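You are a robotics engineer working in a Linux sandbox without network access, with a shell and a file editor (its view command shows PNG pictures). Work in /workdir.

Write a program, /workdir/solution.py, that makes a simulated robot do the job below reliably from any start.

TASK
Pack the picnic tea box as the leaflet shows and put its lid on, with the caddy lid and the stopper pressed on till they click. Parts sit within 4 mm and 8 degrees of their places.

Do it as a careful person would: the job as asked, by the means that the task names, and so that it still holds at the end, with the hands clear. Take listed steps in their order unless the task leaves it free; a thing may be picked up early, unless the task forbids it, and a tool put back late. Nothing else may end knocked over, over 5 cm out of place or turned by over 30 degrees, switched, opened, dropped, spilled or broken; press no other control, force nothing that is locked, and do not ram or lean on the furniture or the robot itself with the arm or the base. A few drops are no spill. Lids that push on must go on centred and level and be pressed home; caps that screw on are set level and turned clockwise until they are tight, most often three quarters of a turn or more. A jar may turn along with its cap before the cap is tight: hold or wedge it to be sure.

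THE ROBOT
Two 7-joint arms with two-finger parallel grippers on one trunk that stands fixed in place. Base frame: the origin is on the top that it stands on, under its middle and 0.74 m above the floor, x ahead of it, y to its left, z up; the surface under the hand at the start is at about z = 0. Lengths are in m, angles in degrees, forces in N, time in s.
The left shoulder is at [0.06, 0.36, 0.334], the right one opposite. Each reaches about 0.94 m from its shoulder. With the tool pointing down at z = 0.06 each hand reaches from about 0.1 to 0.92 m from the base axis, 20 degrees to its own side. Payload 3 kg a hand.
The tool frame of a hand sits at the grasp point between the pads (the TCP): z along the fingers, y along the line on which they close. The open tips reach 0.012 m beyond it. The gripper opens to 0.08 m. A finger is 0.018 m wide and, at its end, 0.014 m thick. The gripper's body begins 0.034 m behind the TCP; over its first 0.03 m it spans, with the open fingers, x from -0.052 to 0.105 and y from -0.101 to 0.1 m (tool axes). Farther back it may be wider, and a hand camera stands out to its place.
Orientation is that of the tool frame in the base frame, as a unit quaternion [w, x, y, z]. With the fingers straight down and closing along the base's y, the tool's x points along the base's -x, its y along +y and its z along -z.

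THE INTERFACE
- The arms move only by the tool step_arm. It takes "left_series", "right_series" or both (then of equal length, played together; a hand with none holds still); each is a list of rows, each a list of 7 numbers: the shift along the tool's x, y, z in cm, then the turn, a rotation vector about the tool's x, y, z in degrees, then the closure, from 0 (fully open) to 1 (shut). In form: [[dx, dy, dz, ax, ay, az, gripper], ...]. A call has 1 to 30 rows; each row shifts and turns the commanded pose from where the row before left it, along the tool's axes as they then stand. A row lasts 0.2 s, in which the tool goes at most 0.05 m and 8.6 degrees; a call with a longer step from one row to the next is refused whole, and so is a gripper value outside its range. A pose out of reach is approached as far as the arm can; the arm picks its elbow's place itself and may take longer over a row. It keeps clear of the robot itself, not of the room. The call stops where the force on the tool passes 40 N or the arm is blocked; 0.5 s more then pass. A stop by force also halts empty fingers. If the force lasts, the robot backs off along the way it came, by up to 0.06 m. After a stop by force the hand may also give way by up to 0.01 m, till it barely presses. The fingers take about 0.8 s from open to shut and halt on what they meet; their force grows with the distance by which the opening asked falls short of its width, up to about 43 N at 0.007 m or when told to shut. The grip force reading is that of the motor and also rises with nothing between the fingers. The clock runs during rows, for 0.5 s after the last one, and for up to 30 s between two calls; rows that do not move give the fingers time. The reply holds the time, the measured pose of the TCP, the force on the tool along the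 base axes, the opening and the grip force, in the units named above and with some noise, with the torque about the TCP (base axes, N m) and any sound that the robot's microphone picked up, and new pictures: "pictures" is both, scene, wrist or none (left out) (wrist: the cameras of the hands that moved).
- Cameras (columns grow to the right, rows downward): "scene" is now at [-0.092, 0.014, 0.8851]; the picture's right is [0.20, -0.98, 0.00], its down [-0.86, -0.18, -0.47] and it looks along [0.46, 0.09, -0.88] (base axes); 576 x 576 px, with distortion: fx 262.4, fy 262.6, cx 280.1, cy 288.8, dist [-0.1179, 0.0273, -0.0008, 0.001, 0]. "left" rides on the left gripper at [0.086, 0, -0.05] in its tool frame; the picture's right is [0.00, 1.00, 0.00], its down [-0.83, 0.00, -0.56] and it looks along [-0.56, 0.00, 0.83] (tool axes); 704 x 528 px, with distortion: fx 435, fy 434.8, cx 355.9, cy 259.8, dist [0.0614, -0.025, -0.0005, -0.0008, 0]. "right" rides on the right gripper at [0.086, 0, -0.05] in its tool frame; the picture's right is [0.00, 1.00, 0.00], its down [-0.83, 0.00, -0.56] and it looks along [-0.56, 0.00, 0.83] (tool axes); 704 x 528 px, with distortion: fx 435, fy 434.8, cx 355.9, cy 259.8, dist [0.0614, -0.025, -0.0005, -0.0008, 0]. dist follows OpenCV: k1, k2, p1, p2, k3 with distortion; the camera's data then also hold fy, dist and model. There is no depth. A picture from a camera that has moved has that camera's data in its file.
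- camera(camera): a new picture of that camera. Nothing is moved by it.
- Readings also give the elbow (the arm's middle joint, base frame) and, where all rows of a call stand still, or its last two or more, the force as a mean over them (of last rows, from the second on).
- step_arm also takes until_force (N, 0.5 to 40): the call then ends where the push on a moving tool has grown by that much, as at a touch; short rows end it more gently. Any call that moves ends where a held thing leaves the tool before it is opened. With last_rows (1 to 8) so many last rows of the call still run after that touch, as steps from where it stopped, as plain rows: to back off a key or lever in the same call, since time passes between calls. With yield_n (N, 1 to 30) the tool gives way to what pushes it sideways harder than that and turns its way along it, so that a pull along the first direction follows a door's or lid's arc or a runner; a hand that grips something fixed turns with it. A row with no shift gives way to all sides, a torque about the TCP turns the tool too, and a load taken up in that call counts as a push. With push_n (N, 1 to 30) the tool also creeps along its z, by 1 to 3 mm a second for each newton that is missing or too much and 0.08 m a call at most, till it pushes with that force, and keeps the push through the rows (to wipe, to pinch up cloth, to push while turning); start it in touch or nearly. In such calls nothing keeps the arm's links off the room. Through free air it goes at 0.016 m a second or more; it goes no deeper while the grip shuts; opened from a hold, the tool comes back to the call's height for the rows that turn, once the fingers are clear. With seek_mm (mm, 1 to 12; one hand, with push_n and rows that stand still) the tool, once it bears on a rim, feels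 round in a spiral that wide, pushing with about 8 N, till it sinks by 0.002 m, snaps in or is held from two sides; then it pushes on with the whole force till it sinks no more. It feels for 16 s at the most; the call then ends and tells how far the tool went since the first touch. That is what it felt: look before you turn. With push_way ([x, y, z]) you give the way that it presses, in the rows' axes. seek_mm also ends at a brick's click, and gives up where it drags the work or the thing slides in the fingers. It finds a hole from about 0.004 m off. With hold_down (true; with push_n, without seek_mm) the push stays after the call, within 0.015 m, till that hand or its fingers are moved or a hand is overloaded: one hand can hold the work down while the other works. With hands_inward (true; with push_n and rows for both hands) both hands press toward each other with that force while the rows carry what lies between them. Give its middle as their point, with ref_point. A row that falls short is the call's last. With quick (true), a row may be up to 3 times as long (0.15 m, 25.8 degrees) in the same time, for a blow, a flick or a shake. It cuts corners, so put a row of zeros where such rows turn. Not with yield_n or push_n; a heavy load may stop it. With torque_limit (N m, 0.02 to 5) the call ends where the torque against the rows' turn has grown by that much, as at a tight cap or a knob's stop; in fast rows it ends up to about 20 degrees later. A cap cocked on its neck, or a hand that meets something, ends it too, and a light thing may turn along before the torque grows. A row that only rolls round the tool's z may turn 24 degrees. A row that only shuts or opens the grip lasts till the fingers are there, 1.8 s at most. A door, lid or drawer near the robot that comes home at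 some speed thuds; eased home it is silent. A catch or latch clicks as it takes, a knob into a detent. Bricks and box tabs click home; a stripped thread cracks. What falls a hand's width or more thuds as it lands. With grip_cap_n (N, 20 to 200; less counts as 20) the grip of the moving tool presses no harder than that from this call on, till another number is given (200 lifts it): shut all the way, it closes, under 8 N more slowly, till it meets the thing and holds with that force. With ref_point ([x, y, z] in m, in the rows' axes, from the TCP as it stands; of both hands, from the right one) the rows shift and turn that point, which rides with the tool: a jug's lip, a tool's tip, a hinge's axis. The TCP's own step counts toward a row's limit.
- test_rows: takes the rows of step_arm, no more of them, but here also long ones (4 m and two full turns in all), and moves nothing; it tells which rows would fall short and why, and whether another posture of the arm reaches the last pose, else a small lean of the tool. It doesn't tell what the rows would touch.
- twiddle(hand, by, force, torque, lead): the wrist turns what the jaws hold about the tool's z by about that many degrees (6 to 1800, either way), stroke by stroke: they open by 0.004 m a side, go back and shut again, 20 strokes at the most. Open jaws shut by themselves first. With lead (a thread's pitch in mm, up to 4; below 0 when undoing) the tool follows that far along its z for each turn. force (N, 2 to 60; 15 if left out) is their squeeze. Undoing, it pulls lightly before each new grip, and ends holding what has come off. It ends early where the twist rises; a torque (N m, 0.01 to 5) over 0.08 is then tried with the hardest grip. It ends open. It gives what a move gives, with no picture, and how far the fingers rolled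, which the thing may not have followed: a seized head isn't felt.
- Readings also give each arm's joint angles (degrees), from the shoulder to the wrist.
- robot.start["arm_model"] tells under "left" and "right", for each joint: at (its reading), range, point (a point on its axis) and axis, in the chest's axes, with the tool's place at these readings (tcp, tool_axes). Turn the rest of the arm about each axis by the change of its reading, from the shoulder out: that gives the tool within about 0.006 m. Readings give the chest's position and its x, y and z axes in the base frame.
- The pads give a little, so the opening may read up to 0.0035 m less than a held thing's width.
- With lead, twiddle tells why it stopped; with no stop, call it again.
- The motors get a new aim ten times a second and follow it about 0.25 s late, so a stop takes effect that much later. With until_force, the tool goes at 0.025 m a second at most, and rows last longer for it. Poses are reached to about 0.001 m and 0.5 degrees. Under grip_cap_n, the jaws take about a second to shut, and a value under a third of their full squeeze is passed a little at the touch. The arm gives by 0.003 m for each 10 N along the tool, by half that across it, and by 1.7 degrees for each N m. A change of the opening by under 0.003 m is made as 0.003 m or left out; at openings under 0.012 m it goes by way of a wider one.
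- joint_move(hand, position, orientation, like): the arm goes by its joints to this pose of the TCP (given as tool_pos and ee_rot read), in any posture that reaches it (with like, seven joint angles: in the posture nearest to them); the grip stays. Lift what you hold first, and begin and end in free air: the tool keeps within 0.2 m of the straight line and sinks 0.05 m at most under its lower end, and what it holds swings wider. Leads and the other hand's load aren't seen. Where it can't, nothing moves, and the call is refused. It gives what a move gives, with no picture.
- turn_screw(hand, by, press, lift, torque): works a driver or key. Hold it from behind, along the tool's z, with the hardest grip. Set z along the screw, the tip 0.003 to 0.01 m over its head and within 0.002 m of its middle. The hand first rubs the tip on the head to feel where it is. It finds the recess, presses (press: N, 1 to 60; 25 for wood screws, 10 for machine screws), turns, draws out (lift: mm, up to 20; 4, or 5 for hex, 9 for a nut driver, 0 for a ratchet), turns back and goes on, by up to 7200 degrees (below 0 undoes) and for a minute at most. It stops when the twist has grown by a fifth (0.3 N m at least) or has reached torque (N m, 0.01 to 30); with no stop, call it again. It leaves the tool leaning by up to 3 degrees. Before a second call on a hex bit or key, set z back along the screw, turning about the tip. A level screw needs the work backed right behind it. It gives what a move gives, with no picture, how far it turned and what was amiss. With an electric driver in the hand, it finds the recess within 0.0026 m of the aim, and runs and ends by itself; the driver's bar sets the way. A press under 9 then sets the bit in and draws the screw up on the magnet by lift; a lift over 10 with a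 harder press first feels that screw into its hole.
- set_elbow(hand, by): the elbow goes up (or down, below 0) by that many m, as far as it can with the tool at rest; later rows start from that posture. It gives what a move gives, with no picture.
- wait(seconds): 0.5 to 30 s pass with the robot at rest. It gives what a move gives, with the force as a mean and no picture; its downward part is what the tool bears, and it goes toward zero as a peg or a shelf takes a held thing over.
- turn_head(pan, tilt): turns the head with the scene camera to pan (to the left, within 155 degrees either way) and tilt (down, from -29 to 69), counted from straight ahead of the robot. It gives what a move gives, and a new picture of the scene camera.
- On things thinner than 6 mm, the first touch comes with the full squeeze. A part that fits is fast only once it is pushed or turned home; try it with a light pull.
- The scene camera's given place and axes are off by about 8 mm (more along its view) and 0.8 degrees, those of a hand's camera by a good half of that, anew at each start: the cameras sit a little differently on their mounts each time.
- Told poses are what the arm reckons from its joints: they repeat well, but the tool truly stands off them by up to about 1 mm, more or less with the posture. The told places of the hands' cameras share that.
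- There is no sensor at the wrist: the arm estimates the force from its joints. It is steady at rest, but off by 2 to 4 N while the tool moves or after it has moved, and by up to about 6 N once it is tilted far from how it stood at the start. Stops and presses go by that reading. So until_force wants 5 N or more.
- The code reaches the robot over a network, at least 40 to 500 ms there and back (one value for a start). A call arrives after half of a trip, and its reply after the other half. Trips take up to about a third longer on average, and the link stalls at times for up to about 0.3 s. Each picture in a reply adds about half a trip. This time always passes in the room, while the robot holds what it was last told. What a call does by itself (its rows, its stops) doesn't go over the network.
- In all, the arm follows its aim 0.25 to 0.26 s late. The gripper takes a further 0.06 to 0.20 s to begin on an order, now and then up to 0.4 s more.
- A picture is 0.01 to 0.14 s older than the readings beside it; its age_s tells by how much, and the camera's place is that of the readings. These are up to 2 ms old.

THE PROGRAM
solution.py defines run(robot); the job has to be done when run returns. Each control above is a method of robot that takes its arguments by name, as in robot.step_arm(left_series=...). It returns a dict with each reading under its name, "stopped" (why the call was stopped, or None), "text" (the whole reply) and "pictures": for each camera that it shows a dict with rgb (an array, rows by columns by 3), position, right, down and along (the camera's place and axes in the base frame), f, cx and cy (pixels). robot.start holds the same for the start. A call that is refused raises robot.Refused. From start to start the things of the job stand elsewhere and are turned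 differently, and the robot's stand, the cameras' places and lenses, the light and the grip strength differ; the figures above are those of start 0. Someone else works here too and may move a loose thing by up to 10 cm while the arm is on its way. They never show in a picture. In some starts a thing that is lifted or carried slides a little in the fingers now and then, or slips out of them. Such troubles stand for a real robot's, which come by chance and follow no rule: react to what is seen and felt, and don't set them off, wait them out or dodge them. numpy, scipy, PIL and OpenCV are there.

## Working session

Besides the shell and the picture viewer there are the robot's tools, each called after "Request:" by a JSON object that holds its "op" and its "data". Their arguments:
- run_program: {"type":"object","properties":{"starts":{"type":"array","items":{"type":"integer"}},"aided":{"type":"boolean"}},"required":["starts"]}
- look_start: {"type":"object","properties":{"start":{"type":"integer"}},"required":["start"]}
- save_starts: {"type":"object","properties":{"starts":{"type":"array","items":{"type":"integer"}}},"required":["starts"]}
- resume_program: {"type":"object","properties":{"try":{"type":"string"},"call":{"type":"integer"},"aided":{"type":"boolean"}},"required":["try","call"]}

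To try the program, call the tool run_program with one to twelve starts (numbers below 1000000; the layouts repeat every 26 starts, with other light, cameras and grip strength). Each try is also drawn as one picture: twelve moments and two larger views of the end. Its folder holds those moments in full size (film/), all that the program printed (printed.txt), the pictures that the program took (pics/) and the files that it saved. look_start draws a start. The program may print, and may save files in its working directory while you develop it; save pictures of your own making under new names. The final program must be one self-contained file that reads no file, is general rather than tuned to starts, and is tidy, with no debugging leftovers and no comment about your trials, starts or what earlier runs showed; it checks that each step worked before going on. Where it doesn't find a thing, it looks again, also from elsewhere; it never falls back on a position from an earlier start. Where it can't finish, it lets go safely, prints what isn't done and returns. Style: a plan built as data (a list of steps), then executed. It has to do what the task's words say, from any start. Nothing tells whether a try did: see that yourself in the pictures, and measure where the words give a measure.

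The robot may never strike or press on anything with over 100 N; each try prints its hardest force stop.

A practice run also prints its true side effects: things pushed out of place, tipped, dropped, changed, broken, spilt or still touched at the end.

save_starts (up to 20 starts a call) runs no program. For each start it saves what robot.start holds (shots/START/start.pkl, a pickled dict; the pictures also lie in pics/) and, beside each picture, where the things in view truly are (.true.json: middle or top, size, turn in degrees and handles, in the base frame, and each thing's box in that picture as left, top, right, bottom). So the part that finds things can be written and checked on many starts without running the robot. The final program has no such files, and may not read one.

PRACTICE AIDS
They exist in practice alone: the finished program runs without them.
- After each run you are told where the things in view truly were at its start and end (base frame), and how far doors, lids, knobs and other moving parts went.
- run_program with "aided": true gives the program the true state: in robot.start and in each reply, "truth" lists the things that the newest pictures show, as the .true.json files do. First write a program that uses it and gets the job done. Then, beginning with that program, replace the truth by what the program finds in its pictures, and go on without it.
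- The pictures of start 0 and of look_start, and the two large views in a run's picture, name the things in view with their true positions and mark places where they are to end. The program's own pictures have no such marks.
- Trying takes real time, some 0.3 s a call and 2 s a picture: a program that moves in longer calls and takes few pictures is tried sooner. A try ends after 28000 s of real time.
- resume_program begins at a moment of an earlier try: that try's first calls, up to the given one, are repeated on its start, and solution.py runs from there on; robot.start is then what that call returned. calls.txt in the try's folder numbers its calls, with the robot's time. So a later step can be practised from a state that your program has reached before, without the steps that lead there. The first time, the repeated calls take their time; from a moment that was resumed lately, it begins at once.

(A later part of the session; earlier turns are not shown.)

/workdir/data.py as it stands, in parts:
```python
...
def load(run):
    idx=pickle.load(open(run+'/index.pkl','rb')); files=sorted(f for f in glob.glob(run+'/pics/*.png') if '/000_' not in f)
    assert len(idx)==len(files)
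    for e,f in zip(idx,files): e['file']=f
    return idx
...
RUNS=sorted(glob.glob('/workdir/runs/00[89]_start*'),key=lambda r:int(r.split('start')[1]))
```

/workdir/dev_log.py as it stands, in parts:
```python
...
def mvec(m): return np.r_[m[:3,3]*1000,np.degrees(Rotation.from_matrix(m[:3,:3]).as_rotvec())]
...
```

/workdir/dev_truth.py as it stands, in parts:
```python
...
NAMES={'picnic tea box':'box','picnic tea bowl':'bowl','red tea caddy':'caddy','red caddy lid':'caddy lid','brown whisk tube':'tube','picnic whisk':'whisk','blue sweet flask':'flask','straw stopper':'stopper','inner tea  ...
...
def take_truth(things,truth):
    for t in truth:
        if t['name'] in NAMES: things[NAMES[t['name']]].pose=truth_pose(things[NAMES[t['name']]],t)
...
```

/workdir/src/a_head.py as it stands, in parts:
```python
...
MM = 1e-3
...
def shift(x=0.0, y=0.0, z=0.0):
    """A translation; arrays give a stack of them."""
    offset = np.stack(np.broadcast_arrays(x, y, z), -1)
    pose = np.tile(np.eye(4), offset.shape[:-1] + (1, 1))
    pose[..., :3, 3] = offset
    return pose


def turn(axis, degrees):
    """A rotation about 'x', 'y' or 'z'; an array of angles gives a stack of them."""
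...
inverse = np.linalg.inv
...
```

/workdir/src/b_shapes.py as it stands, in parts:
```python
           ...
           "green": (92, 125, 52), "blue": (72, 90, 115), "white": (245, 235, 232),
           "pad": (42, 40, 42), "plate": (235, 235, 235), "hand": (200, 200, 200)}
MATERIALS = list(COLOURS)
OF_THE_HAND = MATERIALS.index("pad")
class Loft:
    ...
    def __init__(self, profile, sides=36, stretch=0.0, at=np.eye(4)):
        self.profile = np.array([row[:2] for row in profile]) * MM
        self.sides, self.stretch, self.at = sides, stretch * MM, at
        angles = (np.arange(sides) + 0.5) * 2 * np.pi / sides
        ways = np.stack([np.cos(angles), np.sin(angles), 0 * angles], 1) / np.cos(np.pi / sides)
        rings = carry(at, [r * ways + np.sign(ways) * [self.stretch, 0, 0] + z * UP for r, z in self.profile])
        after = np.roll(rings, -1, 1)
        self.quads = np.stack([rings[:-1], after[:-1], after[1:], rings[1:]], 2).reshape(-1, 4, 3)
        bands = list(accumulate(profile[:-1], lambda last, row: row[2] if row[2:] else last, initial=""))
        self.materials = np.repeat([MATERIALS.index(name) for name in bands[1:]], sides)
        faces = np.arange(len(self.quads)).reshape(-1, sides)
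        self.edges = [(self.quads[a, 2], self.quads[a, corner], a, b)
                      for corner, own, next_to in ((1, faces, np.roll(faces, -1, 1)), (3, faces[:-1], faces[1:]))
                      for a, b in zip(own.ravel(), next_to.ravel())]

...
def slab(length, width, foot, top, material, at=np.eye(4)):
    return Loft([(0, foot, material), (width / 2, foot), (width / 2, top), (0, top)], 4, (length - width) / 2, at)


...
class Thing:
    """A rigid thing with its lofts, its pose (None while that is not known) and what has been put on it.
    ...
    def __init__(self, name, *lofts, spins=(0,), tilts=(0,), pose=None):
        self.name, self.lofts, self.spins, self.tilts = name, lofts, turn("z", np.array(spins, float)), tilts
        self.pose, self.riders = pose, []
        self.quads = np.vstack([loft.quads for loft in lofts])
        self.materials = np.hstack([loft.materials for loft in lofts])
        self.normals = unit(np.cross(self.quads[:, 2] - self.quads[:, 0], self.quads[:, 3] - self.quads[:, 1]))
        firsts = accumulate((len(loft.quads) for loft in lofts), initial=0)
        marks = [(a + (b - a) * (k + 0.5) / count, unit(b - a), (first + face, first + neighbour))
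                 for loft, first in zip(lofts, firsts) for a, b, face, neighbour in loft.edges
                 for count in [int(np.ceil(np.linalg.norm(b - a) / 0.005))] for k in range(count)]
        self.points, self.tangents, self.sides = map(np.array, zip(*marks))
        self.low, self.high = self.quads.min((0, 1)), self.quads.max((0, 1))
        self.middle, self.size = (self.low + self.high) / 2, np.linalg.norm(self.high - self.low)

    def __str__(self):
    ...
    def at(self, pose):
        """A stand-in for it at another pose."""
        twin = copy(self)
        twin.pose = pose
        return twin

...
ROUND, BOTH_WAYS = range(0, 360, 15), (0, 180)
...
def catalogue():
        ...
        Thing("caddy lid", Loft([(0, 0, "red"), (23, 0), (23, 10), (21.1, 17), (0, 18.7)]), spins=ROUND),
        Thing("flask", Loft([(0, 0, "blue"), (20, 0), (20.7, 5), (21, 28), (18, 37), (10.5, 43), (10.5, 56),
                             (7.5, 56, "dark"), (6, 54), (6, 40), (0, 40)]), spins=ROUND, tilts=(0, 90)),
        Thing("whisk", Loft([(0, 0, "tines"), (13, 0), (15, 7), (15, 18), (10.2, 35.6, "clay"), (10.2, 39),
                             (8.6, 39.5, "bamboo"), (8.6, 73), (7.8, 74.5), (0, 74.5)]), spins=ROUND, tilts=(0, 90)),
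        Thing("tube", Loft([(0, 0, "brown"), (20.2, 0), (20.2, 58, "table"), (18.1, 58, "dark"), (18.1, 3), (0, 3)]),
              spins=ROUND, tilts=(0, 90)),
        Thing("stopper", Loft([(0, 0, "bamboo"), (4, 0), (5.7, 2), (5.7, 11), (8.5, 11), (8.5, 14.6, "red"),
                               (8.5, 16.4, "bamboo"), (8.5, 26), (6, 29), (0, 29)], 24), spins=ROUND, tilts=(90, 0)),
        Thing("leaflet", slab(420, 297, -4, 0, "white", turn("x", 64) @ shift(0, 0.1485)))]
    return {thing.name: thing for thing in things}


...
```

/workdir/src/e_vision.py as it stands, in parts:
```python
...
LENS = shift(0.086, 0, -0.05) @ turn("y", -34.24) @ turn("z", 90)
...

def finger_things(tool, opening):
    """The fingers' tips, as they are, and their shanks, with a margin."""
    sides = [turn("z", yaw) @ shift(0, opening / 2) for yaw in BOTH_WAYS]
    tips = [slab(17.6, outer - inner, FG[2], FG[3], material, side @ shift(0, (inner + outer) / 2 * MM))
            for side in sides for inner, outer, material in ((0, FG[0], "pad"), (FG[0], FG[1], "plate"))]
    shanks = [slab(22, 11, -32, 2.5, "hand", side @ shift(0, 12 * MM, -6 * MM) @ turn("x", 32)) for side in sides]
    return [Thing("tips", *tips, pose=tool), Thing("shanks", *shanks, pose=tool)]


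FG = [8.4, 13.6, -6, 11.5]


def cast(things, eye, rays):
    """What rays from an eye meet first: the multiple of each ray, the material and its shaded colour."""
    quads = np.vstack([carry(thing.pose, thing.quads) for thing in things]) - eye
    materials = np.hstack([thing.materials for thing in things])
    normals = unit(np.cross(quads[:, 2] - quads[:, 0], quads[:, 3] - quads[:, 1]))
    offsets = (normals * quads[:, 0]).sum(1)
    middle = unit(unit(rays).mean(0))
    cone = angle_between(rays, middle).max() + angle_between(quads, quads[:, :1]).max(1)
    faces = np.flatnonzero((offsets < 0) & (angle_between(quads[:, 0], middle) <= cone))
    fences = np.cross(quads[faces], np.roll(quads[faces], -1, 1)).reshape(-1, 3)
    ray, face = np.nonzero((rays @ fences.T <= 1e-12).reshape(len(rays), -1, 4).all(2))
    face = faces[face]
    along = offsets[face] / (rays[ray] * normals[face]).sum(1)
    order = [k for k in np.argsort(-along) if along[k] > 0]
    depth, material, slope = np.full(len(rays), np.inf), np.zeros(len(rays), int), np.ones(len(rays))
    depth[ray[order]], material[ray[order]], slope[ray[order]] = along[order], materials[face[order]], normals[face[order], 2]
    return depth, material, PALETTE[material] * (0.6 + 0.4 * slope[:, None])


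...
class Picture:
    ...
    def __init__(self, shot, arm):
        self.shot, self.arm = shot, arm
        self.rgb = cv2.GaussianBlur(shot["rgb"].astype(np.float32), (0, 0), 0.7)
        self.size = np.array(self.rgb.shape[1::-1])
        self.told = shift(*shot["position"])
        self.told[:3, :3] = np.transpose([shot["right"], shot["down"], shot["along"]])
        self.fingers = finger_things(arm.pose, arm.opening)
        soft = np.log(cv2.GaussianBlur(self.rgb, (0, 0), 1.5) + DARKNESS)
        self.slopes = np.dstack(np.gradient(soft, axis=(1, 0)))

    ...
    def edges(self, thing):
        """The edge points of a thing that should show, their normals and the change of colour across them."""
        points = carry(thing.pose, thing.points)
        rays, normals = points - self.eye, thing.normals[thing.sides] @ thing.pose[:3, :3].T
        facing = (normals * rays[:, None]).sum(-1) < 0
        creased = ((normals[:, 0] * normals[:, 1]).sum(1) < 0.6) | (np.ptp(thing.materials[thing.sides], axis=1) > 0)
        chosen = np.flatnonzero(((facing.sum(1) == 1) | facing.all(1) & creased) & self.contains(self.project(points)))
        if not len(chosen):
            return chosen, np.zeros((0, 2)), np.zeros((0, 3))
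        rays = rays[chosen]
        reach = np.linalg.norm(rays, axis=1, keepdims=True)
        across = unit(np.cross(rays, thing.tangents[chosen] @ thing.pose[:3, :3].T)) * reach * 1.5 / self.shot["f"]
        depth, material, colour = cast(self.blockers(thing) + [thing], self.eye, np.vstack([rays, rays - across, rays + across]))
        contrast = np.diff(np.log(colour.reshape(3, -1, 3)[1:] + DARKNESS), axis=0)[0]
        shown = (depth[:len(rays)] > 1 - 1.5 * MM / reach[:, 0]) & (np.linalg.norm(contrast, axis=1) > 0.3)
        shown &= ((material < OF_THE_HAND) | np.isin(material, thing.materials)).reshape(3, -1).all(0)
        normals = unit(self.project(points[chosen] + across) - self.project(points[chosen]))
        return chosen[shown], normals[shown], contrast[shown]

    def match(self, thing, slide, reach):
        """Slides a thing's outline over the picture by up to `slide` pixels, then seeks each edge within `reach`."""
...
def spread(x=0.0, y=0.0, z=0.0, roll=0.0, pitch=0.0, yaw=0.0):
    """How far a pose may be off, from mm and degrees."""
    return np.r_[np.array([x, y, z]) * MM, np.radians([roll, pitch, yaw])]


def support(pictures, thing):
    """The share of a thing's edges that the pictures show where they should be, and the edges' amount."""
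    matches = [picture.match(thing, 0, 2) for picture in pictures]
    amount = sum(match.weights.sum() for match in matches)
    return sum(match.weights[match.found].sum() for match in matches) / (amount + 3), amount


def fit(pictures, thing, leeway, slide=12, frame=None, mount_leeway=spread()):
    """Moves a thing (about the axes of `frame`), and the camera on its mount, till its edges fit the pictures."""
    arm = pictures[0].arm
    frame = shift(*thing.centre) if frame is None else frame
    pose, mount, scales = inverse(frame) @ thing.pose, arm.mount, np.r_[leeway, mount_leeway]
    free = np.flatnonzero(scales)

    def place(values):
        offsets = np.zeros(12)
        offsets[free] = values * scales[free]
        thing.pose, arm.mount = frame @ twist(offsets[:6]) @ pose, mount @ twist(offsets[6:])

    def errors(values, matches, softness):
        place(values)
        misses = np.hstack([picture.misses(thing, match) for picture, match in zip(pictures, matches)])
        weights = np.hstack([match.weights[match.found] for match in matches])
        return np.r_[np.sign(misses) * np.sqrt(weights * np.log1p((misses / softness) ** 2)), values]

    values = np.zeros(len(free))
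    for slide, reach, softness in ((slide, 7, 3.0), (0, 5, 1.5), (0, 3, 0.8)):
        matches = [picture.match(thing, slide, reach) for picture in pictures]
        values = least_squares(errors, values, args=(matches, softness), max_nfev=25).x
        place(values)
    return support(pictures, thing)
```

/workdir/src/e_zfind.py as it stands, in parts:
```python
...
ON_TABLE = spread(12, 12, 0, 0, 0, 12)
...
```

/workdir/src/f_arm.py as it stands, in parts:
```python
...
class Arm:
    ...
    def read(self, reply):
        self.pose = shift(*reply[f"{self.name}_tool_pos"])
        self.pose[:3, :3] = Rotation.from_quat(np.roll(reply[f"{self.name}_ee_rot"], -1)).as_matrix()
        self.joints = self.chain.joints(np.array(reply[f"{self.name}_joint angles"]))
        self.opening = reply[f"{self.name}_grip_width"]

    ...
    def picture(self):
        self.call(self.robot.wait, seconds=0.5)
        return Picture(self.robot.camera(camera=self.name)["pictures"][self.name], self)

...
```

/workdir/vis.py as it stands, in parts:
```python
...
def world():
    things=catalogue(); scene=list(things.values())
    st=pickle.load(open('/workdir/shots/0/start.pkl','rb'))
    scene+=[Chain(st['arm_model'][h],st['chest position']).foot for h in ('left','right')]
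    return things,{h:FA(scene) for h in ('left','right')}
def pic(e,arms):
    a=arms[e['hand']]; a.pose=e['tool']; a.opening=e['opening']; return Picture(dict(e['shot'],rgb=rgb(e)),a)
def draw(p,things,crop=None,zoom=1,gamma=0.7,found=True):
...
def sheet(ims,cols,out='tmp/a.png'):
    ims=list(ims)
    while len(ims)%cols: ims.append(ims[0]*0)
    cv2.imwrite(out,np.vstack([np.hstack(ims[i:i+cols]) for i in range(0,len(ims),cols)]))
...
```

```bash
cd /workdir && python - <<'EOF'
s=open('src/e_vision.py').read()
s=s.replace('''slab(17.6, outer - inner, FG[2], FG[3], material''','''slab(17.6, outer - inner, -5.8, 9.2, material''').replace('''((0, FG[0], "pad"), (FG[0], FG[1], "plate"))''','''((0, 9.2, "pad"), (9.2, 14.2, "plate"))''').replace('''FG = [8.4, 13.6, -6, 11.5]


''','')
s=s.replace('''slab(22, 11, -32, 2.5, "hand", side @ shift(0, 12 * MM, -6 * MM) @ turn("x", 32))''','''slab(21, 12, -32, -1, "hand", side @ shift(0, 11.5 * MM, -5 * MM) @ turn("x", 36))''')
s=s.replace('''        self.told = shift(*shot["position"])
        self.told[:3, :3] = np.transpose([shot["right"], shot["down"], shot["along"]])
''','''        self.told = arm.pose @ LENS
''')
a=s.index('    def errors(values'); b=s.index('    return support(pictures, thing)\n',a)
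s=s[:a]+'''    def errors(values, matches, softness):
        place(values)
        misses = np.hstack([picture.misses(shown, match) for (picture, shown), match in zip(sights, matches)])
        weights = np.hstack([match.weights[match.found] for match in matches])
        return np.r_[np.sign(misses) * np.sqrt(weights * np.log1p((misses / softness) ** 2)), values]

    values = np.zeros(len(free))
    for slide, reach, softness in ((slide, 7, 3.0), (0, 5, 1.5), (0, 3, 0.8)):
        matches = [picture.match(shown, slide, reach) for picture, shown in sights]
        values = least_squares(errors, values, args=(matches, softness), max_nfev=25).x
        place(values)
'''+s[b:]
s=s.replace('''    free = np.flatnonzero(scales)
''','''    free = np.flatnonzero(scales)
    sights = [(picture, thing) for picture in pictures]
    if mount_leeway.any():
        sights += [(picture, picture.fingers[0]) for picture in pictures]
''')
open('src/e_vision.py','w').write(s)
s=open('src/b_shapes.py').read()
s=s.replace('''        marks = [(a + (b - a)''','''        self.low, self.high = self.quads.min((0, 1)), self.quads.max((0, 1))
        self.middle, self.size = (self.low + self.high) / 2, np.linalg.norm(self.high - self.low)
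        marks = [(a + (b - a)''')
s=s.replace('''        self.points, self.tangents, self.sides = map(np.array, zip(*marks))
        self.low, self.high = self.quads.min((0, 1)), self.quads.max((0, 1))
        self.middle, self.size = (self.low + self.high) / 2, np.linalg.norm(self.high - self.low)
''','''        self.points, self.tangents, self.sides = map(np.array, zip(*marks))
''')
s=s.replace('np.linalg.norm(b - a) / 0.005)','np.linalg.norm(b - a) / min(self.size / 20, 0.005))')
s=s.replace('(8.5, 26), (6, 29), (0, 29)], 24)','(8.5, 26), (6, 29), (0, 29)])')
open('src/b_shapes.py','w').write(s)
EOF
cat > t_cal2.py <<'EOF'
from rv import *
import vis
np.set_printoptions(precision=2)
out={}; res={}; cal={}
fit0=fit
for r in RUNS[int(sys.argv[1])::2]:
    idx=load(r)
    for v in (1,):
      things,arms=world()
      for h in ('right','left'):
        es=[e for e in idx if e['hand']==h and (e['tag'].startswith('cal') or e['tag']=='survey')]
        for e in idx[:10][::-1]: take_truth(things,e['truth'])
        things['stopper'].pose=None
        ps=[pic(e,arms) for e in es]; box=things['box']
        if len(sys.argv)>2:
            for p in ps: p.fingers[0].pose=shift(z=-5)
        for sl in (56,12,4): s=fit(ps,box,spread(15,15,0,0,0,3),sl,mount_leeway=spread(8,8,10,1,1,1))
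        ms=[p.match(p.fingers[0],0,2) for p in ps]; cal[r,h]=(arms[h].mount,box.pose)
        res.setdefault(v,[]).append([s[0],np.mean(abs(np.hstack([p.misses(box,p.match(box,0,2)) for p in ps]))),sum(m.weights[m.found].sum() for m in ms)/(1e-9+sum(m.weights.sum() for m in ms)),sum(m.weights.sum() for m in ms)])
      for e in idx:
        n=e['tag'].split('_')[0]
        if n in('caddy','caddy lid','flask','scoop case','tray','lid','tube','whisk','bowl') and any(NAMES.get(t['name'])==n for t in e['truth']):
            take_truth(things,e['truth']); things['stopper'].pose=None; t=things[n]; c=t.centre; fit([pic(e,arms)],t,ON_TABLE); out.setdefault(e['tag'],[]).append((e['tool'][:3,:3].T@(t.centre-c))[:2]*1000)
pickle.dump((out,res,cal),open('tmp/cal2_%s.pkl'%sys.argv[1],'wb'))
EOF
cat > t_cal3.py <<'EOF'
import pickle,numpy as np
np.set_printoptions(precision=2,suppress=True)
A=[pickle.load(open('tmp/cal2_%d.pkl'%i,'rb')) for i in (0,1)]
r=np.array(A[0][1][1]+A[1][1][1]); print('box sup,res,finger sup,amount',r.mean(0),r.min(0))
for k in sorted(A[0][0]):
    v=np.array(A[0][0][k]+A[1][0].get(k,[])); ok=abs(v).max(1)<4; print('%-16s'%k,len(v),(~ok).sum(),'mean',v[ok].mean(0),'sd',v[ok].std(0))
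EOF
export OMP_NUM_THREADS=1; for o in "nofing" ""; do python t_cal2.py 0 $o & python t_cal2.py 1 $o; wait; python t_cal3.py; done
```

```text
box sup,res,finger sup,amount [ 0.89  0.41  0.03 40.84] [0.84 0.31 0.   2.38]
bowl_high        21 1 mean [ 0.17 -0.19] sd [0.79 0.72]
caddy lid_high   17 1 mean [-0.22 -0.03] sd [0.59 0.54]
caddy lid_low    17 1 mean [-0.3   0.07] sd [0.7  0.46]
caddy_high       23 1 mean [-0.97 -0.16] sd [1.01 0.64]
flask_high       19 0 mean [-0.08 -0.05] sd [1.09 0.67]
lid_high         20 1 mean [0.74 0.19] sd [0.76 0.49]
scoop case_high  21 0 mean [0.04 0.21] sd [0.73 0.41]
tray_high        22 1 mean [-0.09  0.07] sd [0.59 0.81]
tube_high        20 0 mean [-0.24  0.17] sd [0.49 0.46]
tube_low         20 0 mean [-0.43  0.3 ] sd [0.59 0.53]
whisk_high       20 1 mean [0.23 0.01] sd [0.43 0.52]
whisk_low        20 1 mean [0.2  0.06] sd [0.44 0.51]
box sup,res,finger sup,amount [  0.89   0.45   0.71 322.33] [  0.84   0.34   0.58 142.44]
bowl_high        21 0 mean [-0.12 -0.16] sd [0.39 0.71]
caddy lid_high   17 0 mean [-0.35 -0.08] sd [0.53 0.5 ]
caddy lid_low    17 0 mean [-0.68  0.01] sd [0.65 0.34]
caddy_high       23 0 mean [-1.31 -0.03] sd [0.49 0.53]
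flask_high       19 0 mean [-0.56  0.05] sd [0.56 0.5 ]
lid_high         20 0 mean [0.64 0.25] sd [0.79 0.58]
scoop case_high  21 0 mean [-0.02  0.2 ] sd [0.71 0.41]
tray_high        22 0 mean [-0.16 -0.21] sd [0.6  0.88]
tube_high        20 0 mean [-0.46  0.08] sd [0.44 0.41]
tube_low         20 0 mean [-0.88  0.2 ] sd [0.6  0.45]
whisk_high       20 0 mean [-0.04 -0.04] sd [0.45 0.47]
whisk_low        20 0 mean [-0.24  0.01] sd [0.46 0.39]
```

```bash
cd /workdir && sed -i 's/outer - inner, -5.8, 9.2, material/outer - inner, -5.6, 9.6, material/' src/e_vision.py; export OMP_NUM_THREADS=1; python t_cal2.py 0 & python t_cal2.py 1; wait; python t_cal3.py; cat t_prof.py
```

```text
box sup,res,finger sup,amount [  0.89   0.45   0.73 366.09] [  0.84   0.34   0.62 162.64]
bowl_high        21 0 mean [-0.12 -0.13] sd [0.39 0.7 ]
caddy lid_high   17 0 mean [-0.36 -0.08] sd [0.51 0.48]
caddy lid_low    17 0 mean [-0.61  0.02] sd [0.62 0.35]
caddy_high       23 0 mean [-1.29 -0.04] sd [0.49 0.53]
flask_high       19 0 mean [-0.53  0.04] sd [0.55 0.49]
lid_high         20 0 mean [0.68 0.24] sd [0.79 0.58]
scoop case_high  21 0 mean [-0.03  0.19] sd [0.71 0.41]
tray_high        22 0 mean [-0.15 -0.13] sd [0.6  0.86]
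tube_high        20 0 mean [-0.43  0.08] sd [0.43 0.42]
tube_low         20 0 mean [-0.79  0.18] sd [0.59 0.46]
whisk_high       20 0 mean [ 0.   -0.04] sd [0.44 0.45]
whisk_low        20 0 mean [-0.15  0.01] sd [0.46 0.39]
from vis import *
cal=pickle.load(open('tmp/cal.pkl','rb'))
names=sys.argv[1].split(',')
for name in names:
  groups={}; errs=[]; ims=[]; sups=[]
  for r in RUNS[::int(sys.argv[2]) if len(sys.argv)>2 else 1]:
    idx=load(r); things,arms=world(); th=things[name]
    for e in idx[:10][::-1]: take_truth(things,e['truth'])
    for h in arms: arms[h].mount=cal[r,h][0]
    for e in idx:
        take_truth(things,e['truth'])
        if not(e['tag'].rsplit('_',1)[0]==name or name=='box' and e['tag'] in('cal0','cal2') or name==e['tag']): continue
        if e['hand']=='left' and r[-2:] in('t8','16'): continue
        P0=th.pose.copy(); p=pic(e,arms)
        if name=='stopper':
            best=None
            for y in range(0,360,30):
                th.pose=about(P0[:3,3]+P0[:3,2]*0.0145,turn('z',y))@P0; s=fit([p],th,spread(3,3,0,0,0,20),8)
                if best is None or s[0]>best[0][0]: best=(s,th.pose)
            s,th.pose=best; P0=shift(*(P0[:3,3]+P0[:3,2]*0.0145-th.pose[:3,2]*0.0145-th.pose[:3,3]))@th.pose
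        else:
            things['stopper'].pose=None
            s=fit([p],th,spread(4,4,0,0,0,2 if len(th.spins)<9 else 0),8)
        errs.append(np.r_[(th.pose-P0)[:2,3]*1000,((th.pose-P0)[:2,3]*1000)@unit(P0[:2,3]-p.eye[:2])]); sups.append(s[0])
        if len(ims)<8: ims.append(draw(p,[th],crop=380))
        m=p.match(th,0,5); miss=-p.misses(th,m); P=m.points[m.found]; N=m.normals[m.found]
        ch=p.edges(th)[0][m.found]; firsts=np.cumsum([0]+[len(l.quads) for l in th.lofts])
        for k,(x,n,d,c) in enumerate(zip(P,N,miss,ch)):
            li=np.searchsorted(firsts,th.sides[c,0],'right')-1; l=th.lofts[li]; a,b=(th.sides[c]-firsts[li])//l.sides
            y=carry(inverse(l.at),[x])[0]
            if l.sides==4: er=np.array([np.sign(y[0]),0,0]) if abs(y[0])-l.stretch>abs(y[1]) else np.array([0,np.sign(y[1]),0])
            else: er=unit(y*[1,1,0])
            key=(li,'ring',max(a,b),tuple((l.profile[max(a,b)]*1000).round(1).tolist())) if a!=b else (li,'side',a,tuple((l.profile[a]*1000).round(1).tolist()))
            if l.sides==4 and a!=b: key+=('x' if er[0] else 'y',)
            W=th.pose@l.at; uv=p.project(carry(W,np.array([y,y+er*MM,y+UP*MM,y+[MM,0,0],y+[0,MM,0]])))
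            groups.setdefault(key,[]).append([*((uv[1:]-uv[0])@n),d])
  errs=np.array(errs); print(name,len(errs),'err sd',errs.std(0),'mean',errs.mean(0),'max',abs(errs).max(0),'support',np.percentile(sups,[0,10,50]))
  for k in sorted(groups):
    A=np.array(groups[k])
    if len(A)<40: continue
    cols=[0] if k[1]=='side' else [0,1,2,3] if k[0]>0 else [0,1]
    f=lambda x:np.r_[A[:,cols]@x-A[:,4],x*0.7]
    x=least_squares(f,np.zeros(len(cols)),loss='cauchy',f_scale=0.8).x
    print('   ',k[0],k[1],*k[3:],len(A),'d',x,'res %.2f'%np.median(abs(f(x))))
  sheet(ims,4,f'tmp/p_{name}.png')
```

```bash
cd /workdir && python - <<'EOF'
s=open('src/b_shapes.py').read()
s=s.replace('''        self.low, self.high = self.quads.min((0, 1)), self.quads.max((0, 1))
        self.middle, self.size = (self.low + self.high) / 2, np.linalg.norm(self.high - self.low)
        marks = [(a + (b - a)''','''        marks = [(a + (b - a)''')
s=s.replace('''        self.points, self.tangents, self.sides = map(np.array, zip(*marks))
''','''        self.points, self.tangents, self.sides = map(np.array, zip(*marks))
        self.low, self.high = self.quads.min((0, 1)), self.quads.max((0, 1))
        self.middle, self.size = (self.low + self.high) / 2, np.linalg.norm(self.high - self.low)
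''')
s=s.replace('np.linalg.norm(b - a) / min(self.size / 20, 0.005))','np.linalg.norm(b - a) / loft.spacing)')
s=s.replace('''        bands = list(acc''','''        self.spacing = np.clip(np.linalg.norm(np.ptp(rings, axis=(0, 1))) / 20, 2 * MM, 5 * MM)
        bands = list(acc''')
open('src/b_shapes.py','w').write(s)
EOF
export OMP_NUM_THREADS=1; python t_cal2.py 0 & python t_cal2.py 1; wait; python t_cal3.py; cat > t_fing.py <<'EOF'
from rv import *
cal={**pickle.load(open('tmp/cal2_0.pkl','rb'))[2],**pickle.load(open('tmp/cal2_1.pkl','rb'))[2]}; things,arms=world(); ims=[]
for r,k in ((RUNS[0],1),(RUNS[3],7),(RUNS[5],0)):
    e=load(r)[k]; arms[e['hand']].mount=cal[r,e['hand']][0]; p=pic(e,arms); ims.append(draw(p,[p.fingers[0]],zoom=2)[:280])
sheet(ims,1)
EOF
python t_fing.py
```

```text
box sup,res,finger sup,amount [  0.84   0.52   0.67 765.73] [  0.77   0.4    0.59 340.68]
bowl_high        21 0 mean [-0.15 -0.11] sd [0.39 0.65]
caddy lid_high   17 0 mean [-0.41 -0.1 ] sd [0.52 0.49]
caddy lid_low    17 0 mean [-0.66  0.01] sd [0.62 0.33]
caddy_high       23 0 mean [-1.33 -0.06] sd [0.48 0.5 ]
flask_high       19 0 mean [-0.57  0.04] sd [0.54 0.5 ]
lid_high         20 0 mean [0.65 0.23] sd [0.8  0.59]
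scoop case_high  21 0 mean [-0.08  0.18] sd [0.71 0.4 ]
tray_high        22 0 mean [-0.22 -0.16] sd [0.57 0.85]
tube_high        20 0 mean [-0.47  0.07] sd [0.42 0.41]
tube_low         20 0 mean [-0.83  0.18] sd [0.56 0.46]
whisk_high       20 0 mean [-0.04 -0.04] sd [0.47 0.46]
whisk_low        20 0 mean [-0.19  0.02] sd [0.51 0.38]
```

View /workdir/tmp/a.png

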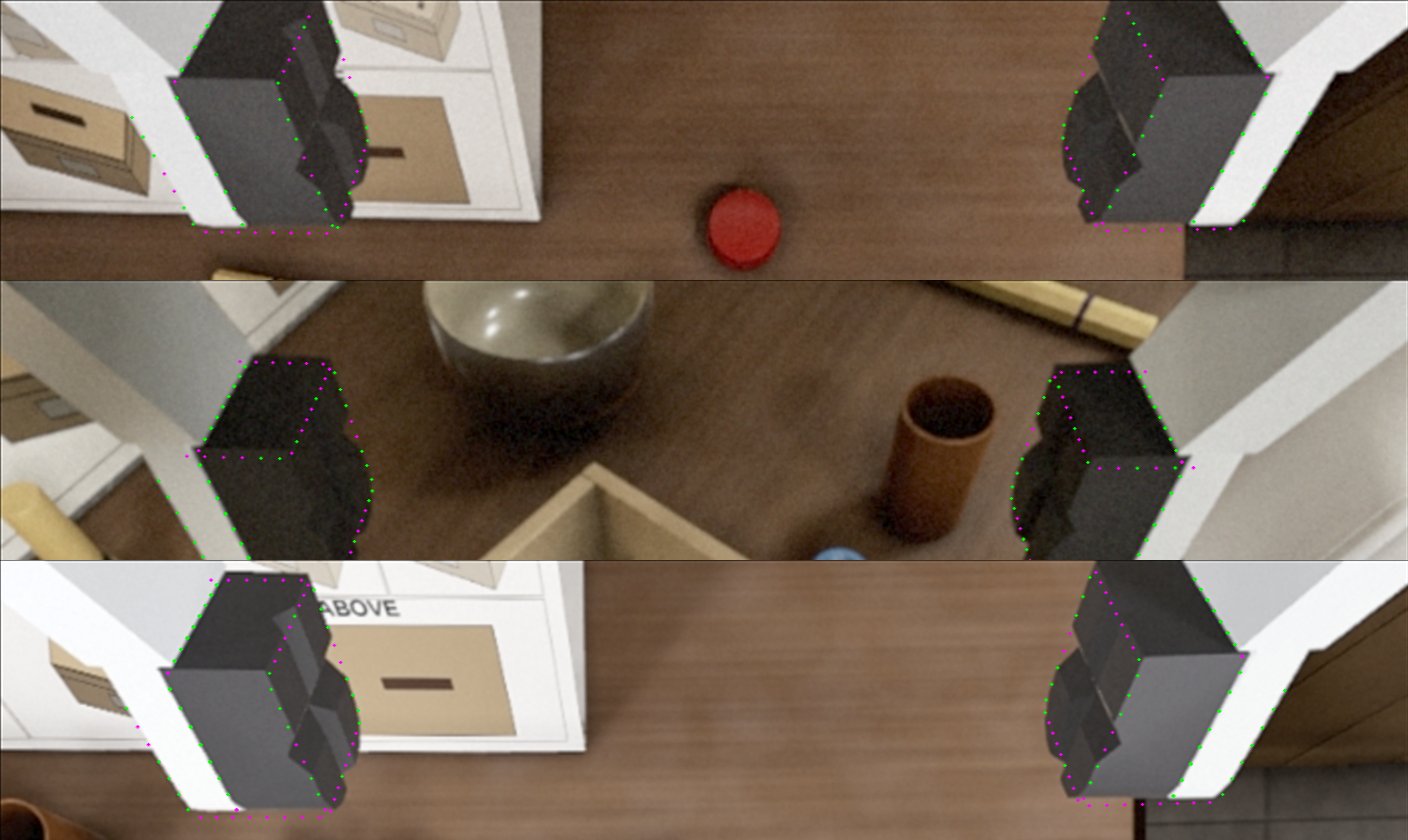

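```bash
cd /workdir && python - <<'EOF'
s=open('src/e_vision.py').read()
a=s.index('def finger_things'); b=s.index('def cast(')
s=s[:a]+'''def finger_things(tool, opening):
    """The white plates at the fingers' tips, and the rest of the fingers."""
    sides = [turn("z", yaw) @ shift(0, opening / 2) for yaw in BOTH_WAYS]
    plates = [slab(17.6, 5, -5.8, 9.2, "plate", side @ shift(0, 11.7 * MM)) for side in sides]
    pads = [slab(17.6, 9.2, -5.8, 9.2, "pad", side @ shift(0, 4.6 * MM)) for side in sides]
    shanks = [slab(21, 12, -32, -1, "shank", side @ shift(0, 11.5 * MM, -5 * MM) @ turn("x", 36)) for side in sides]
    return [Thing("plates", *plates, pose=tool), Thing("fingers", *pads, *shanks, pose=tool)]


'''+s[b:]
s=s.replace('''shown &= ((material < OF_THE_HAND) | np.isin(material, thing.materials)).reshape(3, -1).all(0)''','''shown &= (material.reshape(3, -1) != MATERIALS.index("shank")).all(0)''')
open('src/e_vision.py','w').write(s)
s=open('src/b_shapes.py').read()
s=s.replace('"hand": (200','"shank": (200')
open('src/b_shapes.py','w').write(s)
EOF
export OMP_NUM_THREADS=1; python t_cal2.py 0 & python t_cal2.py 1; wait; python t_cal3.py; python t_fing.py
```

```text
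box sup,res,finger sup,amount [  0.84   0.52   0.87 276.39] [  0.77   0.4    0.7  127.2 ]
bowl_high        21 0 mean [-0.12 -0.14] sd [0.38 0.71]
caddy lid_high   17 0 mean [-0.36 -0.06] sd [0.54 0.49]
caddy lid_low    17 0 mean [-0.68  0.01] sd [0.65 0.35]
caddy_high       23 0 mean [-1.31 -0.02] sd [0.49 0.53]
flask_high       19 0 mean [-0.57  0.05] sd [0.55 0.49]
lid_high         20 0 mean [0.62 0.24] sd [0.79 0.56]
scoop case_high  21 0 mean [-0.05  0.2 ] sd [0.71 0.41]
tray_high        22 0 mean [-0.2  -0.21] sd [0.57 0.87]
tube_high        20 0 mean [-0.48  0.09] sd [0.42 0.41]
tube_low         20 0 mean [-0.89  0.2 ] sd [0.57 0.46]
whisk_high       20 0 mean [-0.04 -0.02] sd [0.44 0.45]
whisk_low        20 0 mean [-0.23  0.02] sd [0.46 0.38]
```

View /workdir/tmp/a.png

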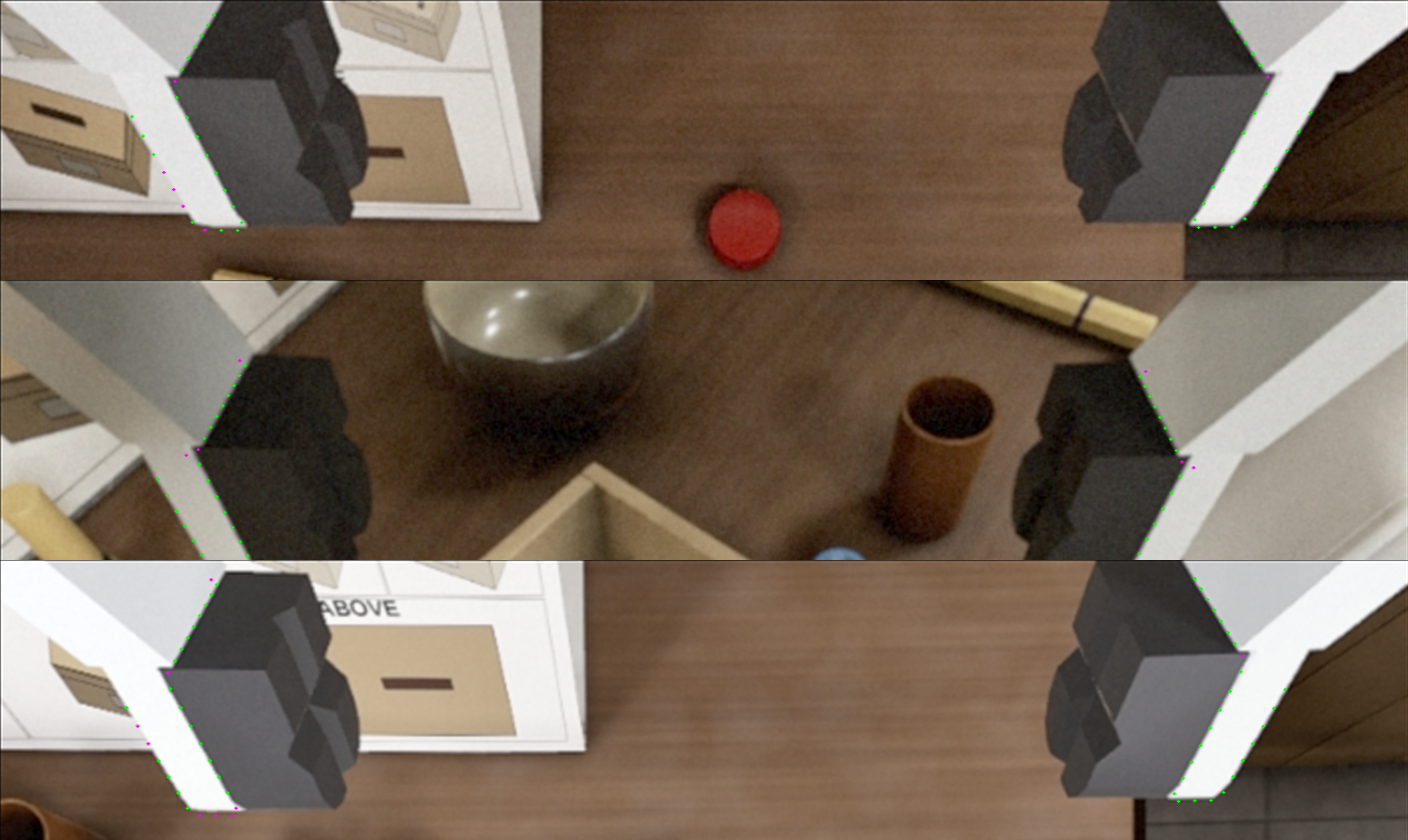

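```bash
cd /workdir && export OMP_NUM_THREADS=1; python t_cal2.py 0 n & python t_cal2.py 1 n; wait; cat > t_tmp.py <<'EOF'
from rv import *
np.set_printoptions(precision=2)
cal={**pickle.load(open('tmp/cal2_0.pkl','rb'))[2],**pickle.load(open('tmp/cal2_1.pkl','rb'))[2]}; things,arms=world(); out=[]
for r in RUNS:
    idx=load(r)
    for h in arms:
        for e in idx[:10][::-1]: take_truth(things,e['truth'])
        arms[h].mount=cal[r,h][0]; v=[]
        for e in [e for e in idx[:10] if e['hand']==h]:
            p=pic(e,arms); t=p.fingers[0].at(e['tool']); fit([p],t,spread(3,3,3),12,frame=e['tool']); v.append(mvec(inverse(e['tool'])@t.pose)[:3])
        out.append(np.median(v,0))
out=np.array(out); print(np.median(out,0),out.mean(0),out.std(0)); ok=abs(out).max(1)<2.5; print(ok.sum(),out[ok].mean(0),out[ok].std(0))
print('mean mount',np.mean([mvec(m[0]) for m in cal.values()],0),np.std([mvec(m[0]) for m in cal.values()],0))
EOF
python t_tmp.py
```

```text
[0.27 0.09 0.47] [0.36 0.07 0.43] [0.4  0.37 0.31]
48 [0.36 0.07 0.43] [0.4  0.37 0.31]
mean mount [-0.21 -0.46 -1.93  0.01 -0.03 -0.07] [2.91 3.04 5.2  0.26 0.27 0.33]
```

```bash
cd /workdir && sed -i 's/slab(17.6, 5, -5.8, 9.2/slab(18.2, 5, -5.4, 9.6/; s/slab(17.6, 9.2, -5.8, 9.2/slab(18.2, 9.2, -5.4, 9.6/' src/e_vision.py; ./lg 11_4 "STEP tray" "STEP scoop" 170 | sed -e 's/moved \(\[[^]]*\]\) \[[^]]*\]/mv \1/' | grep -v "^[0-9]* [0-9]*s [lr] [0-9]* p.*g 0" | tail -16;  ./lg 11_0 "STEP caddy lid" "SETBACK" 170 | tail -4; ./lg 11_3 "STEP caddy lid" "SETBACK" 170 | tail -14; python rv.py 11_4 400:tray,box 409:tray 11_0 129:caddy-lid 11_3 $(grep -m1 -A40 "STEP caddy lid" runs/011_start3/log.txt | grep picture | sed -n 5p | cut -d' ' -f1)
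```

```text
392 pic tray True sup 0.73/37 like 0.82 mv [0.2 0.3 -1.5] err [0.2 0.8 -1.3] tilt 1.7/0 dyaw 0.7 hold [0.4 66.8 33.5]
 box None sup 0.00/0 like 0.00 mv [0. 0. 0.] err [-2.6 -1. 0. ] tilt 0.0/0 dyaw 0.0 
393 692s l 1 p [505.1 69.9 200.1] F [0.8 -0.2 -0.6] w 6.8 g 35 
394 695s l 10 uf8 p [504.8 68.4 153.1] F [-0.9 -0.4 -0.4] w 6.8 g 35 
396 pic tray True sup 0.84/37 like 0.82 mv [-0.5 0.3 0.8] err [-0.3 0.7 -0.3] tilt 1.2/2 dyaw 0.4 hold [-0. 67.5 32.6]
 box None sup 0.00/0 like 0.00 mv [0. 0. 0.] err [-2.6 -1. 0. ] tilt 0.0/0 dyaw 0.0 
397 698s l 1 p [505.7 69.8 152.9] F [-1.1 -1.1 -0.2] w 6.8 g 35 
398 699s l 4 uf8 p [505.7 69.5 133.2] F [-0.1 -0.6 0.1] w 6.8 g 35 
400 pic tray True sup 0.87/37 like 0.87 mv [0.1 0. -0.1] err [0.6 1.2 -0.7] tilt 0.5/3 dyaw -0.1 hold [-0. 67.6 32.8]
 box None sup 0.00/0 like 0.00 mv [0. 0. 0.] err [-2.6 -1. 0. ] tilt 0.0/0 dyaw 0.0 
401 702s l 1 p [505.6 69.5 133.6] F [0.2 -0.8 -1.1] w 6.8 g 35 
402 703s l 1 uf8 p [505.8 69.5 133.3] F [0.1 -0.3 -0.7] w 6.8 g 35 
403 706s l 14 uf6 p [505.5 68.9 124. ] F [-0.1 -0.9 1.6] w 6.8 g 35 STOP r10: touch 
405 pic tray True sup 0.89/35 like 0.88 mv [0.1 -0.2 1.1] err [0.2 0.4 -0.5] tilt 0.7/3 dyaw -0.1 hold [0.2 67.4 31.7]
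 release tray z 90.5 in box [-0.6 0.2 90.5]
409 pic tray True sup 0.65/118 like 0.81 mv [0.3 -1.7 1.2] err [0.4 -1.3 2.8] tilt 2.3/2 dyaw -0.2 
124 294s r 1 p [546.2 -277.3 200.1] F [-0.6 0.6 -1.7] w 56.4 g 0 
126 pic caddy lid True sup 0.87/56 like 0.84 moved [-0. 0.4 0. ] [0. 0. 2.4] err [-0.1 0.6 0.4] tilt 0.0/0 
127 298s r 8 p [546.1 -276.5 48.3] F [-1.2 -1.1 1.1] w 56.4 g 0 
129 pic caddy lid False sup 0.01/53 like 0.00 moved [0. 0. 0.] [0. 0. 0.] err [-7.1 77.6 0.4] tilt 0.0/0 
177 pic caddy lid True sup 0.46/39 like 0.48 moved [0.4 1.6 0.2] [2.5 -1.8 -0.3] err [-0.1 0.2 -0.5] tilt 3.5/5 hold [1.6 -0.3 15. ]
 box True sup 0.52/131 like 0.31 moved [-0.1 -0. 0. ] [0. 0. 0.1] err [0.9 -0.1 0. ] tilt 0.0/0 dyaw 0.4 
 caddy True sup 0.66/79 like 0.35 moved [-0.6 -0.7 0. ] [-0. 0. 0.] err [-0.2 -1.1 -0.3] tilt 0.4/0 
178 374s l 1 p [263. -81.8 86.1] F [-0.9 -2.8 -0.4] w 44.9 g 38 
179 375s l 1 uf8 p [261.5 -82.7 86.1] F [-0.5 -2.2 0.4] w 44.9 g 38 
180 378s l 17 uf6 p [262.2 -82.6 81.5] F [-0.7 -2.2 0.2] w 44.9 g 37 STOP r6: touch 
182 pic caddy lid True sup 0.51/38 like 0.46 moved [0.1 0.1 -0.3] [1.6 2.4 -0. ] err [-0. 0.2 -0.5] tilt 2.8/5 hold [1.8 -0.8 15.2]
183 382s l 8 {'push_n': 12} p [262.4 -83.2 78.2] F [-0.5 -2.1 11.7] w 44.9 g 38 
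184 384s l 8 {'push_n': 20} p [263.6 -82.9 69.7] F [-0.9 1.1 18.5] w 44.9 g 37 heard: snap 
185 387s l 8 {'push_n': 30} p [264.2 -83.6 69.2] F [-0.7 3.5 29.9] w 44.9 g 38 
187 pic caddy lid True sup 0.43/30 like 0.58 moved [1. -0.1 1.6] [0.3 -1.7 0.2] err [0.9 0.5 -0.2] tilt 1.6/1 hold [2.3 0.3 13.5]
 release caddy lid z 55.5 in box [-37.5 7.7 55.5]
188 391s l 1 p [264.7 -83.8 69.5] F [-0.6 -0.6 0.1] w 56.9 g 0 
189 393s l 6 p [261.6 -82.3 97. ] F [-0.4 -1.8 -0.8] w 56.9 g 0 
```

View /workdir/tmp/a.png

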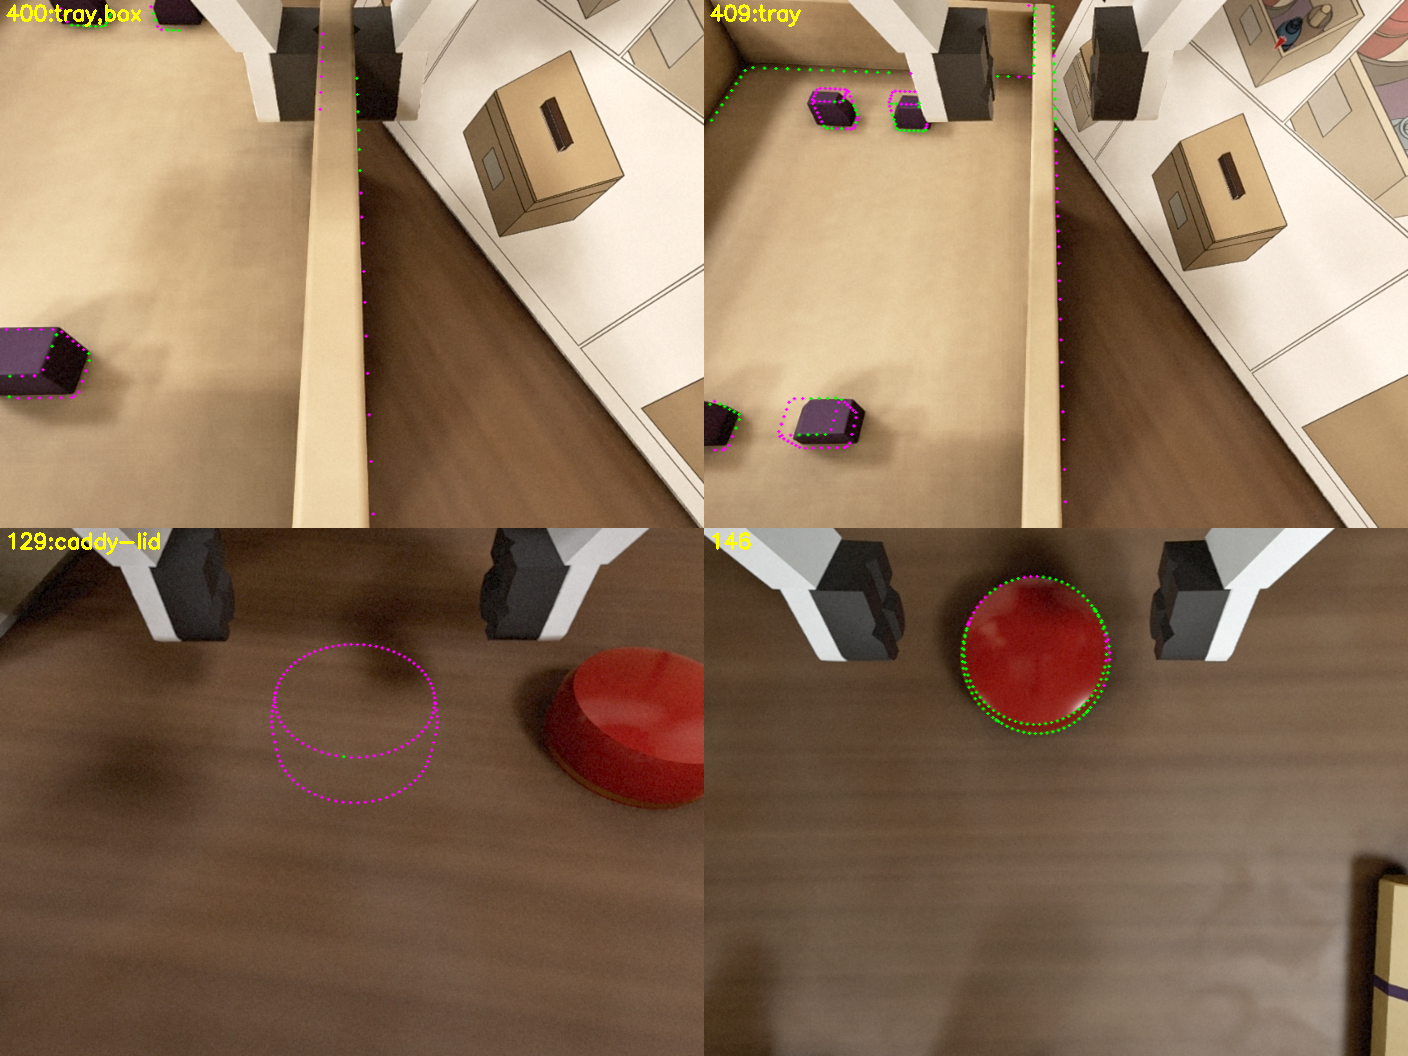

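```bash
cd /workdir && ./lg 11_3 "STEP caddy " "^177" 170 | sed -e 's/moved \(\[[^]]*\]\) \[[^]]*\]/mv \1/' | grep -v "^[0-9]* [0-9]*s [lr] [0-9]* p" | tail -28
```

```text
116 261s r 11 uf6 p [264.6 -78.9 65.2] F [0. 1.2 -0.9] w 43.3 g 38 STOP r5: touch 
118 pic caddy True sup 0.72/108 like 0.64 mv [-0.4 -0. 0.6] err [1. 1.4 -0. ] tilt 1.4/0 hold [1.2 0.3 42.2]
 release caddy z 23.0 in box [-37.5 2.9 23. ]
122 pic caddy True sup 0.89/151 like 0.52 mv [-1.2 -0. -0.3] err [0.8 1.4 -0.3] tilt 0.4/0 
=== STEP caddy lid 123 270s
 plan caddy lid None 1s
 plan caddy lid ('right', 'lean 38', 'score 8.6', tips=3, along=0.0, aside=0.0, yaw=0.0, lying=False, cost=0.0), None) 1s
128 pic caddy lid True sup 0.94/61 like 0.76 mv [0. -2.2 0. ] err [0.3 -2.2 0.4] tilt 0.0/0 
131 pic caddy lid True sup 0.86/54 like 0.81 mv [0.3 0.1 0. ] err [0.6 -2.1 0.4] tilt 0.0/0 
132 287s r 7 uf8 p [133.3 -509. 17.8] F [2.2 0.2 -0.2] w 55.4 g 0 
135 pic caddy lid True sup 0.84/28 like 0.74 mv [-0.6 -0.3 -1.2] err [1.1 -1.3 -0.9] tilt 0.6/0 hold [-11.1 0.2 15.2]
140 pic caddy lid True sup 0.85/27 like 0.94 mv [-0.6 -0.5 0.3] err [1.2 -0.3 -0.4] tilt 1.2/1 hold [-10.6 -0.4 15.2]
142 305s r 13 uf6 p [410.9 -320. 17.6] F [1.1 0.8 0.3] w 45.6 g 37 STOP r13: touch 
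 release caddy lid z -0.9 in box [-218.6 217.9 -0.9]
146 pic caddy lid True sup 0.91/54 like 0.89 mv [-0.2 -0.4 1.2] err [1.5 -0.7 0.6] tilt 0.5/0 
 plan caddy lid ('left', 'lean 0', 'score 10.5', tips=3, along=0.0, aside=0.0, yaw=0.0, lying=False, cost=0.0), None) 0s
156 pic caddy lid True sup 0.85/56 like 0.87 mv [0.1 0.8 0. ] err [1.6 0.1 0.6] tilt 0.5/0 
159 pic caddy lid True sup 0.76/54 like 0.78 mv [-0. 0.1 0. ] err [1.6 0.2 0.6] tilt 0.5/0 
160 342s l 7 uf8 p [409.6 -319.5 14.7] F [0.3 -2.4 0.4] w 56.6 g 0 
163 pic caddy lid True sup 0.41/35 like 0.59 mv [0. 1.5 -1. ] err [0.7 1.7 -0.4] tilt 1.1/0 hold [-1.1 -0.7 15.3]
169 pic caddy lid True sup 0.82/39 like 0.48 mv [1.8 0.7 0.1] err [1.4 -0.3 -0.2] tilt 1.2/1 hold [0.6 0.4 15.3]
 box True sup 0.74/357 like 0.60 mv [1.7 0.6 0. ] err [0.8 0.3 0. ] tilt 0.0/0 dyaw 0.4 
 caddy True sup 0.76/171 like 0.29 mv [-1.6 -1.6 0. ] err [0.9 0.5 -0.3] tilt 0.4/0 
171 364s l 19 uf8 p [261.9 -80. 106.9] F [-0.3 -2.6 0.7] w 44.9 g 38 
173 pic caddy lid True sup 0.59/38 like 0.36 mv [-1.2 -1.5 -0.2] err [-0.5 -1.2 -1.1] tilt 5.8/0 hold [-0.4 0.3 15.4]
 box True sup 0.63/213 like 0.38 mv [0.2 -0.3 0. ] err [1. -0.1 0. ] tilt 0.0/0 dyaw 0.3 
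 caddy True sup 0.64/121 like 0.32 mv [-0.6 -0.7 0. ] err [0.4 -0.5 -0.3] tilt 0.4/0 
175 370s l 5 uf8 p [263.3 -79.8 86.1] F [0.7 -2.2 0.5] w 44.9 g 37 
```

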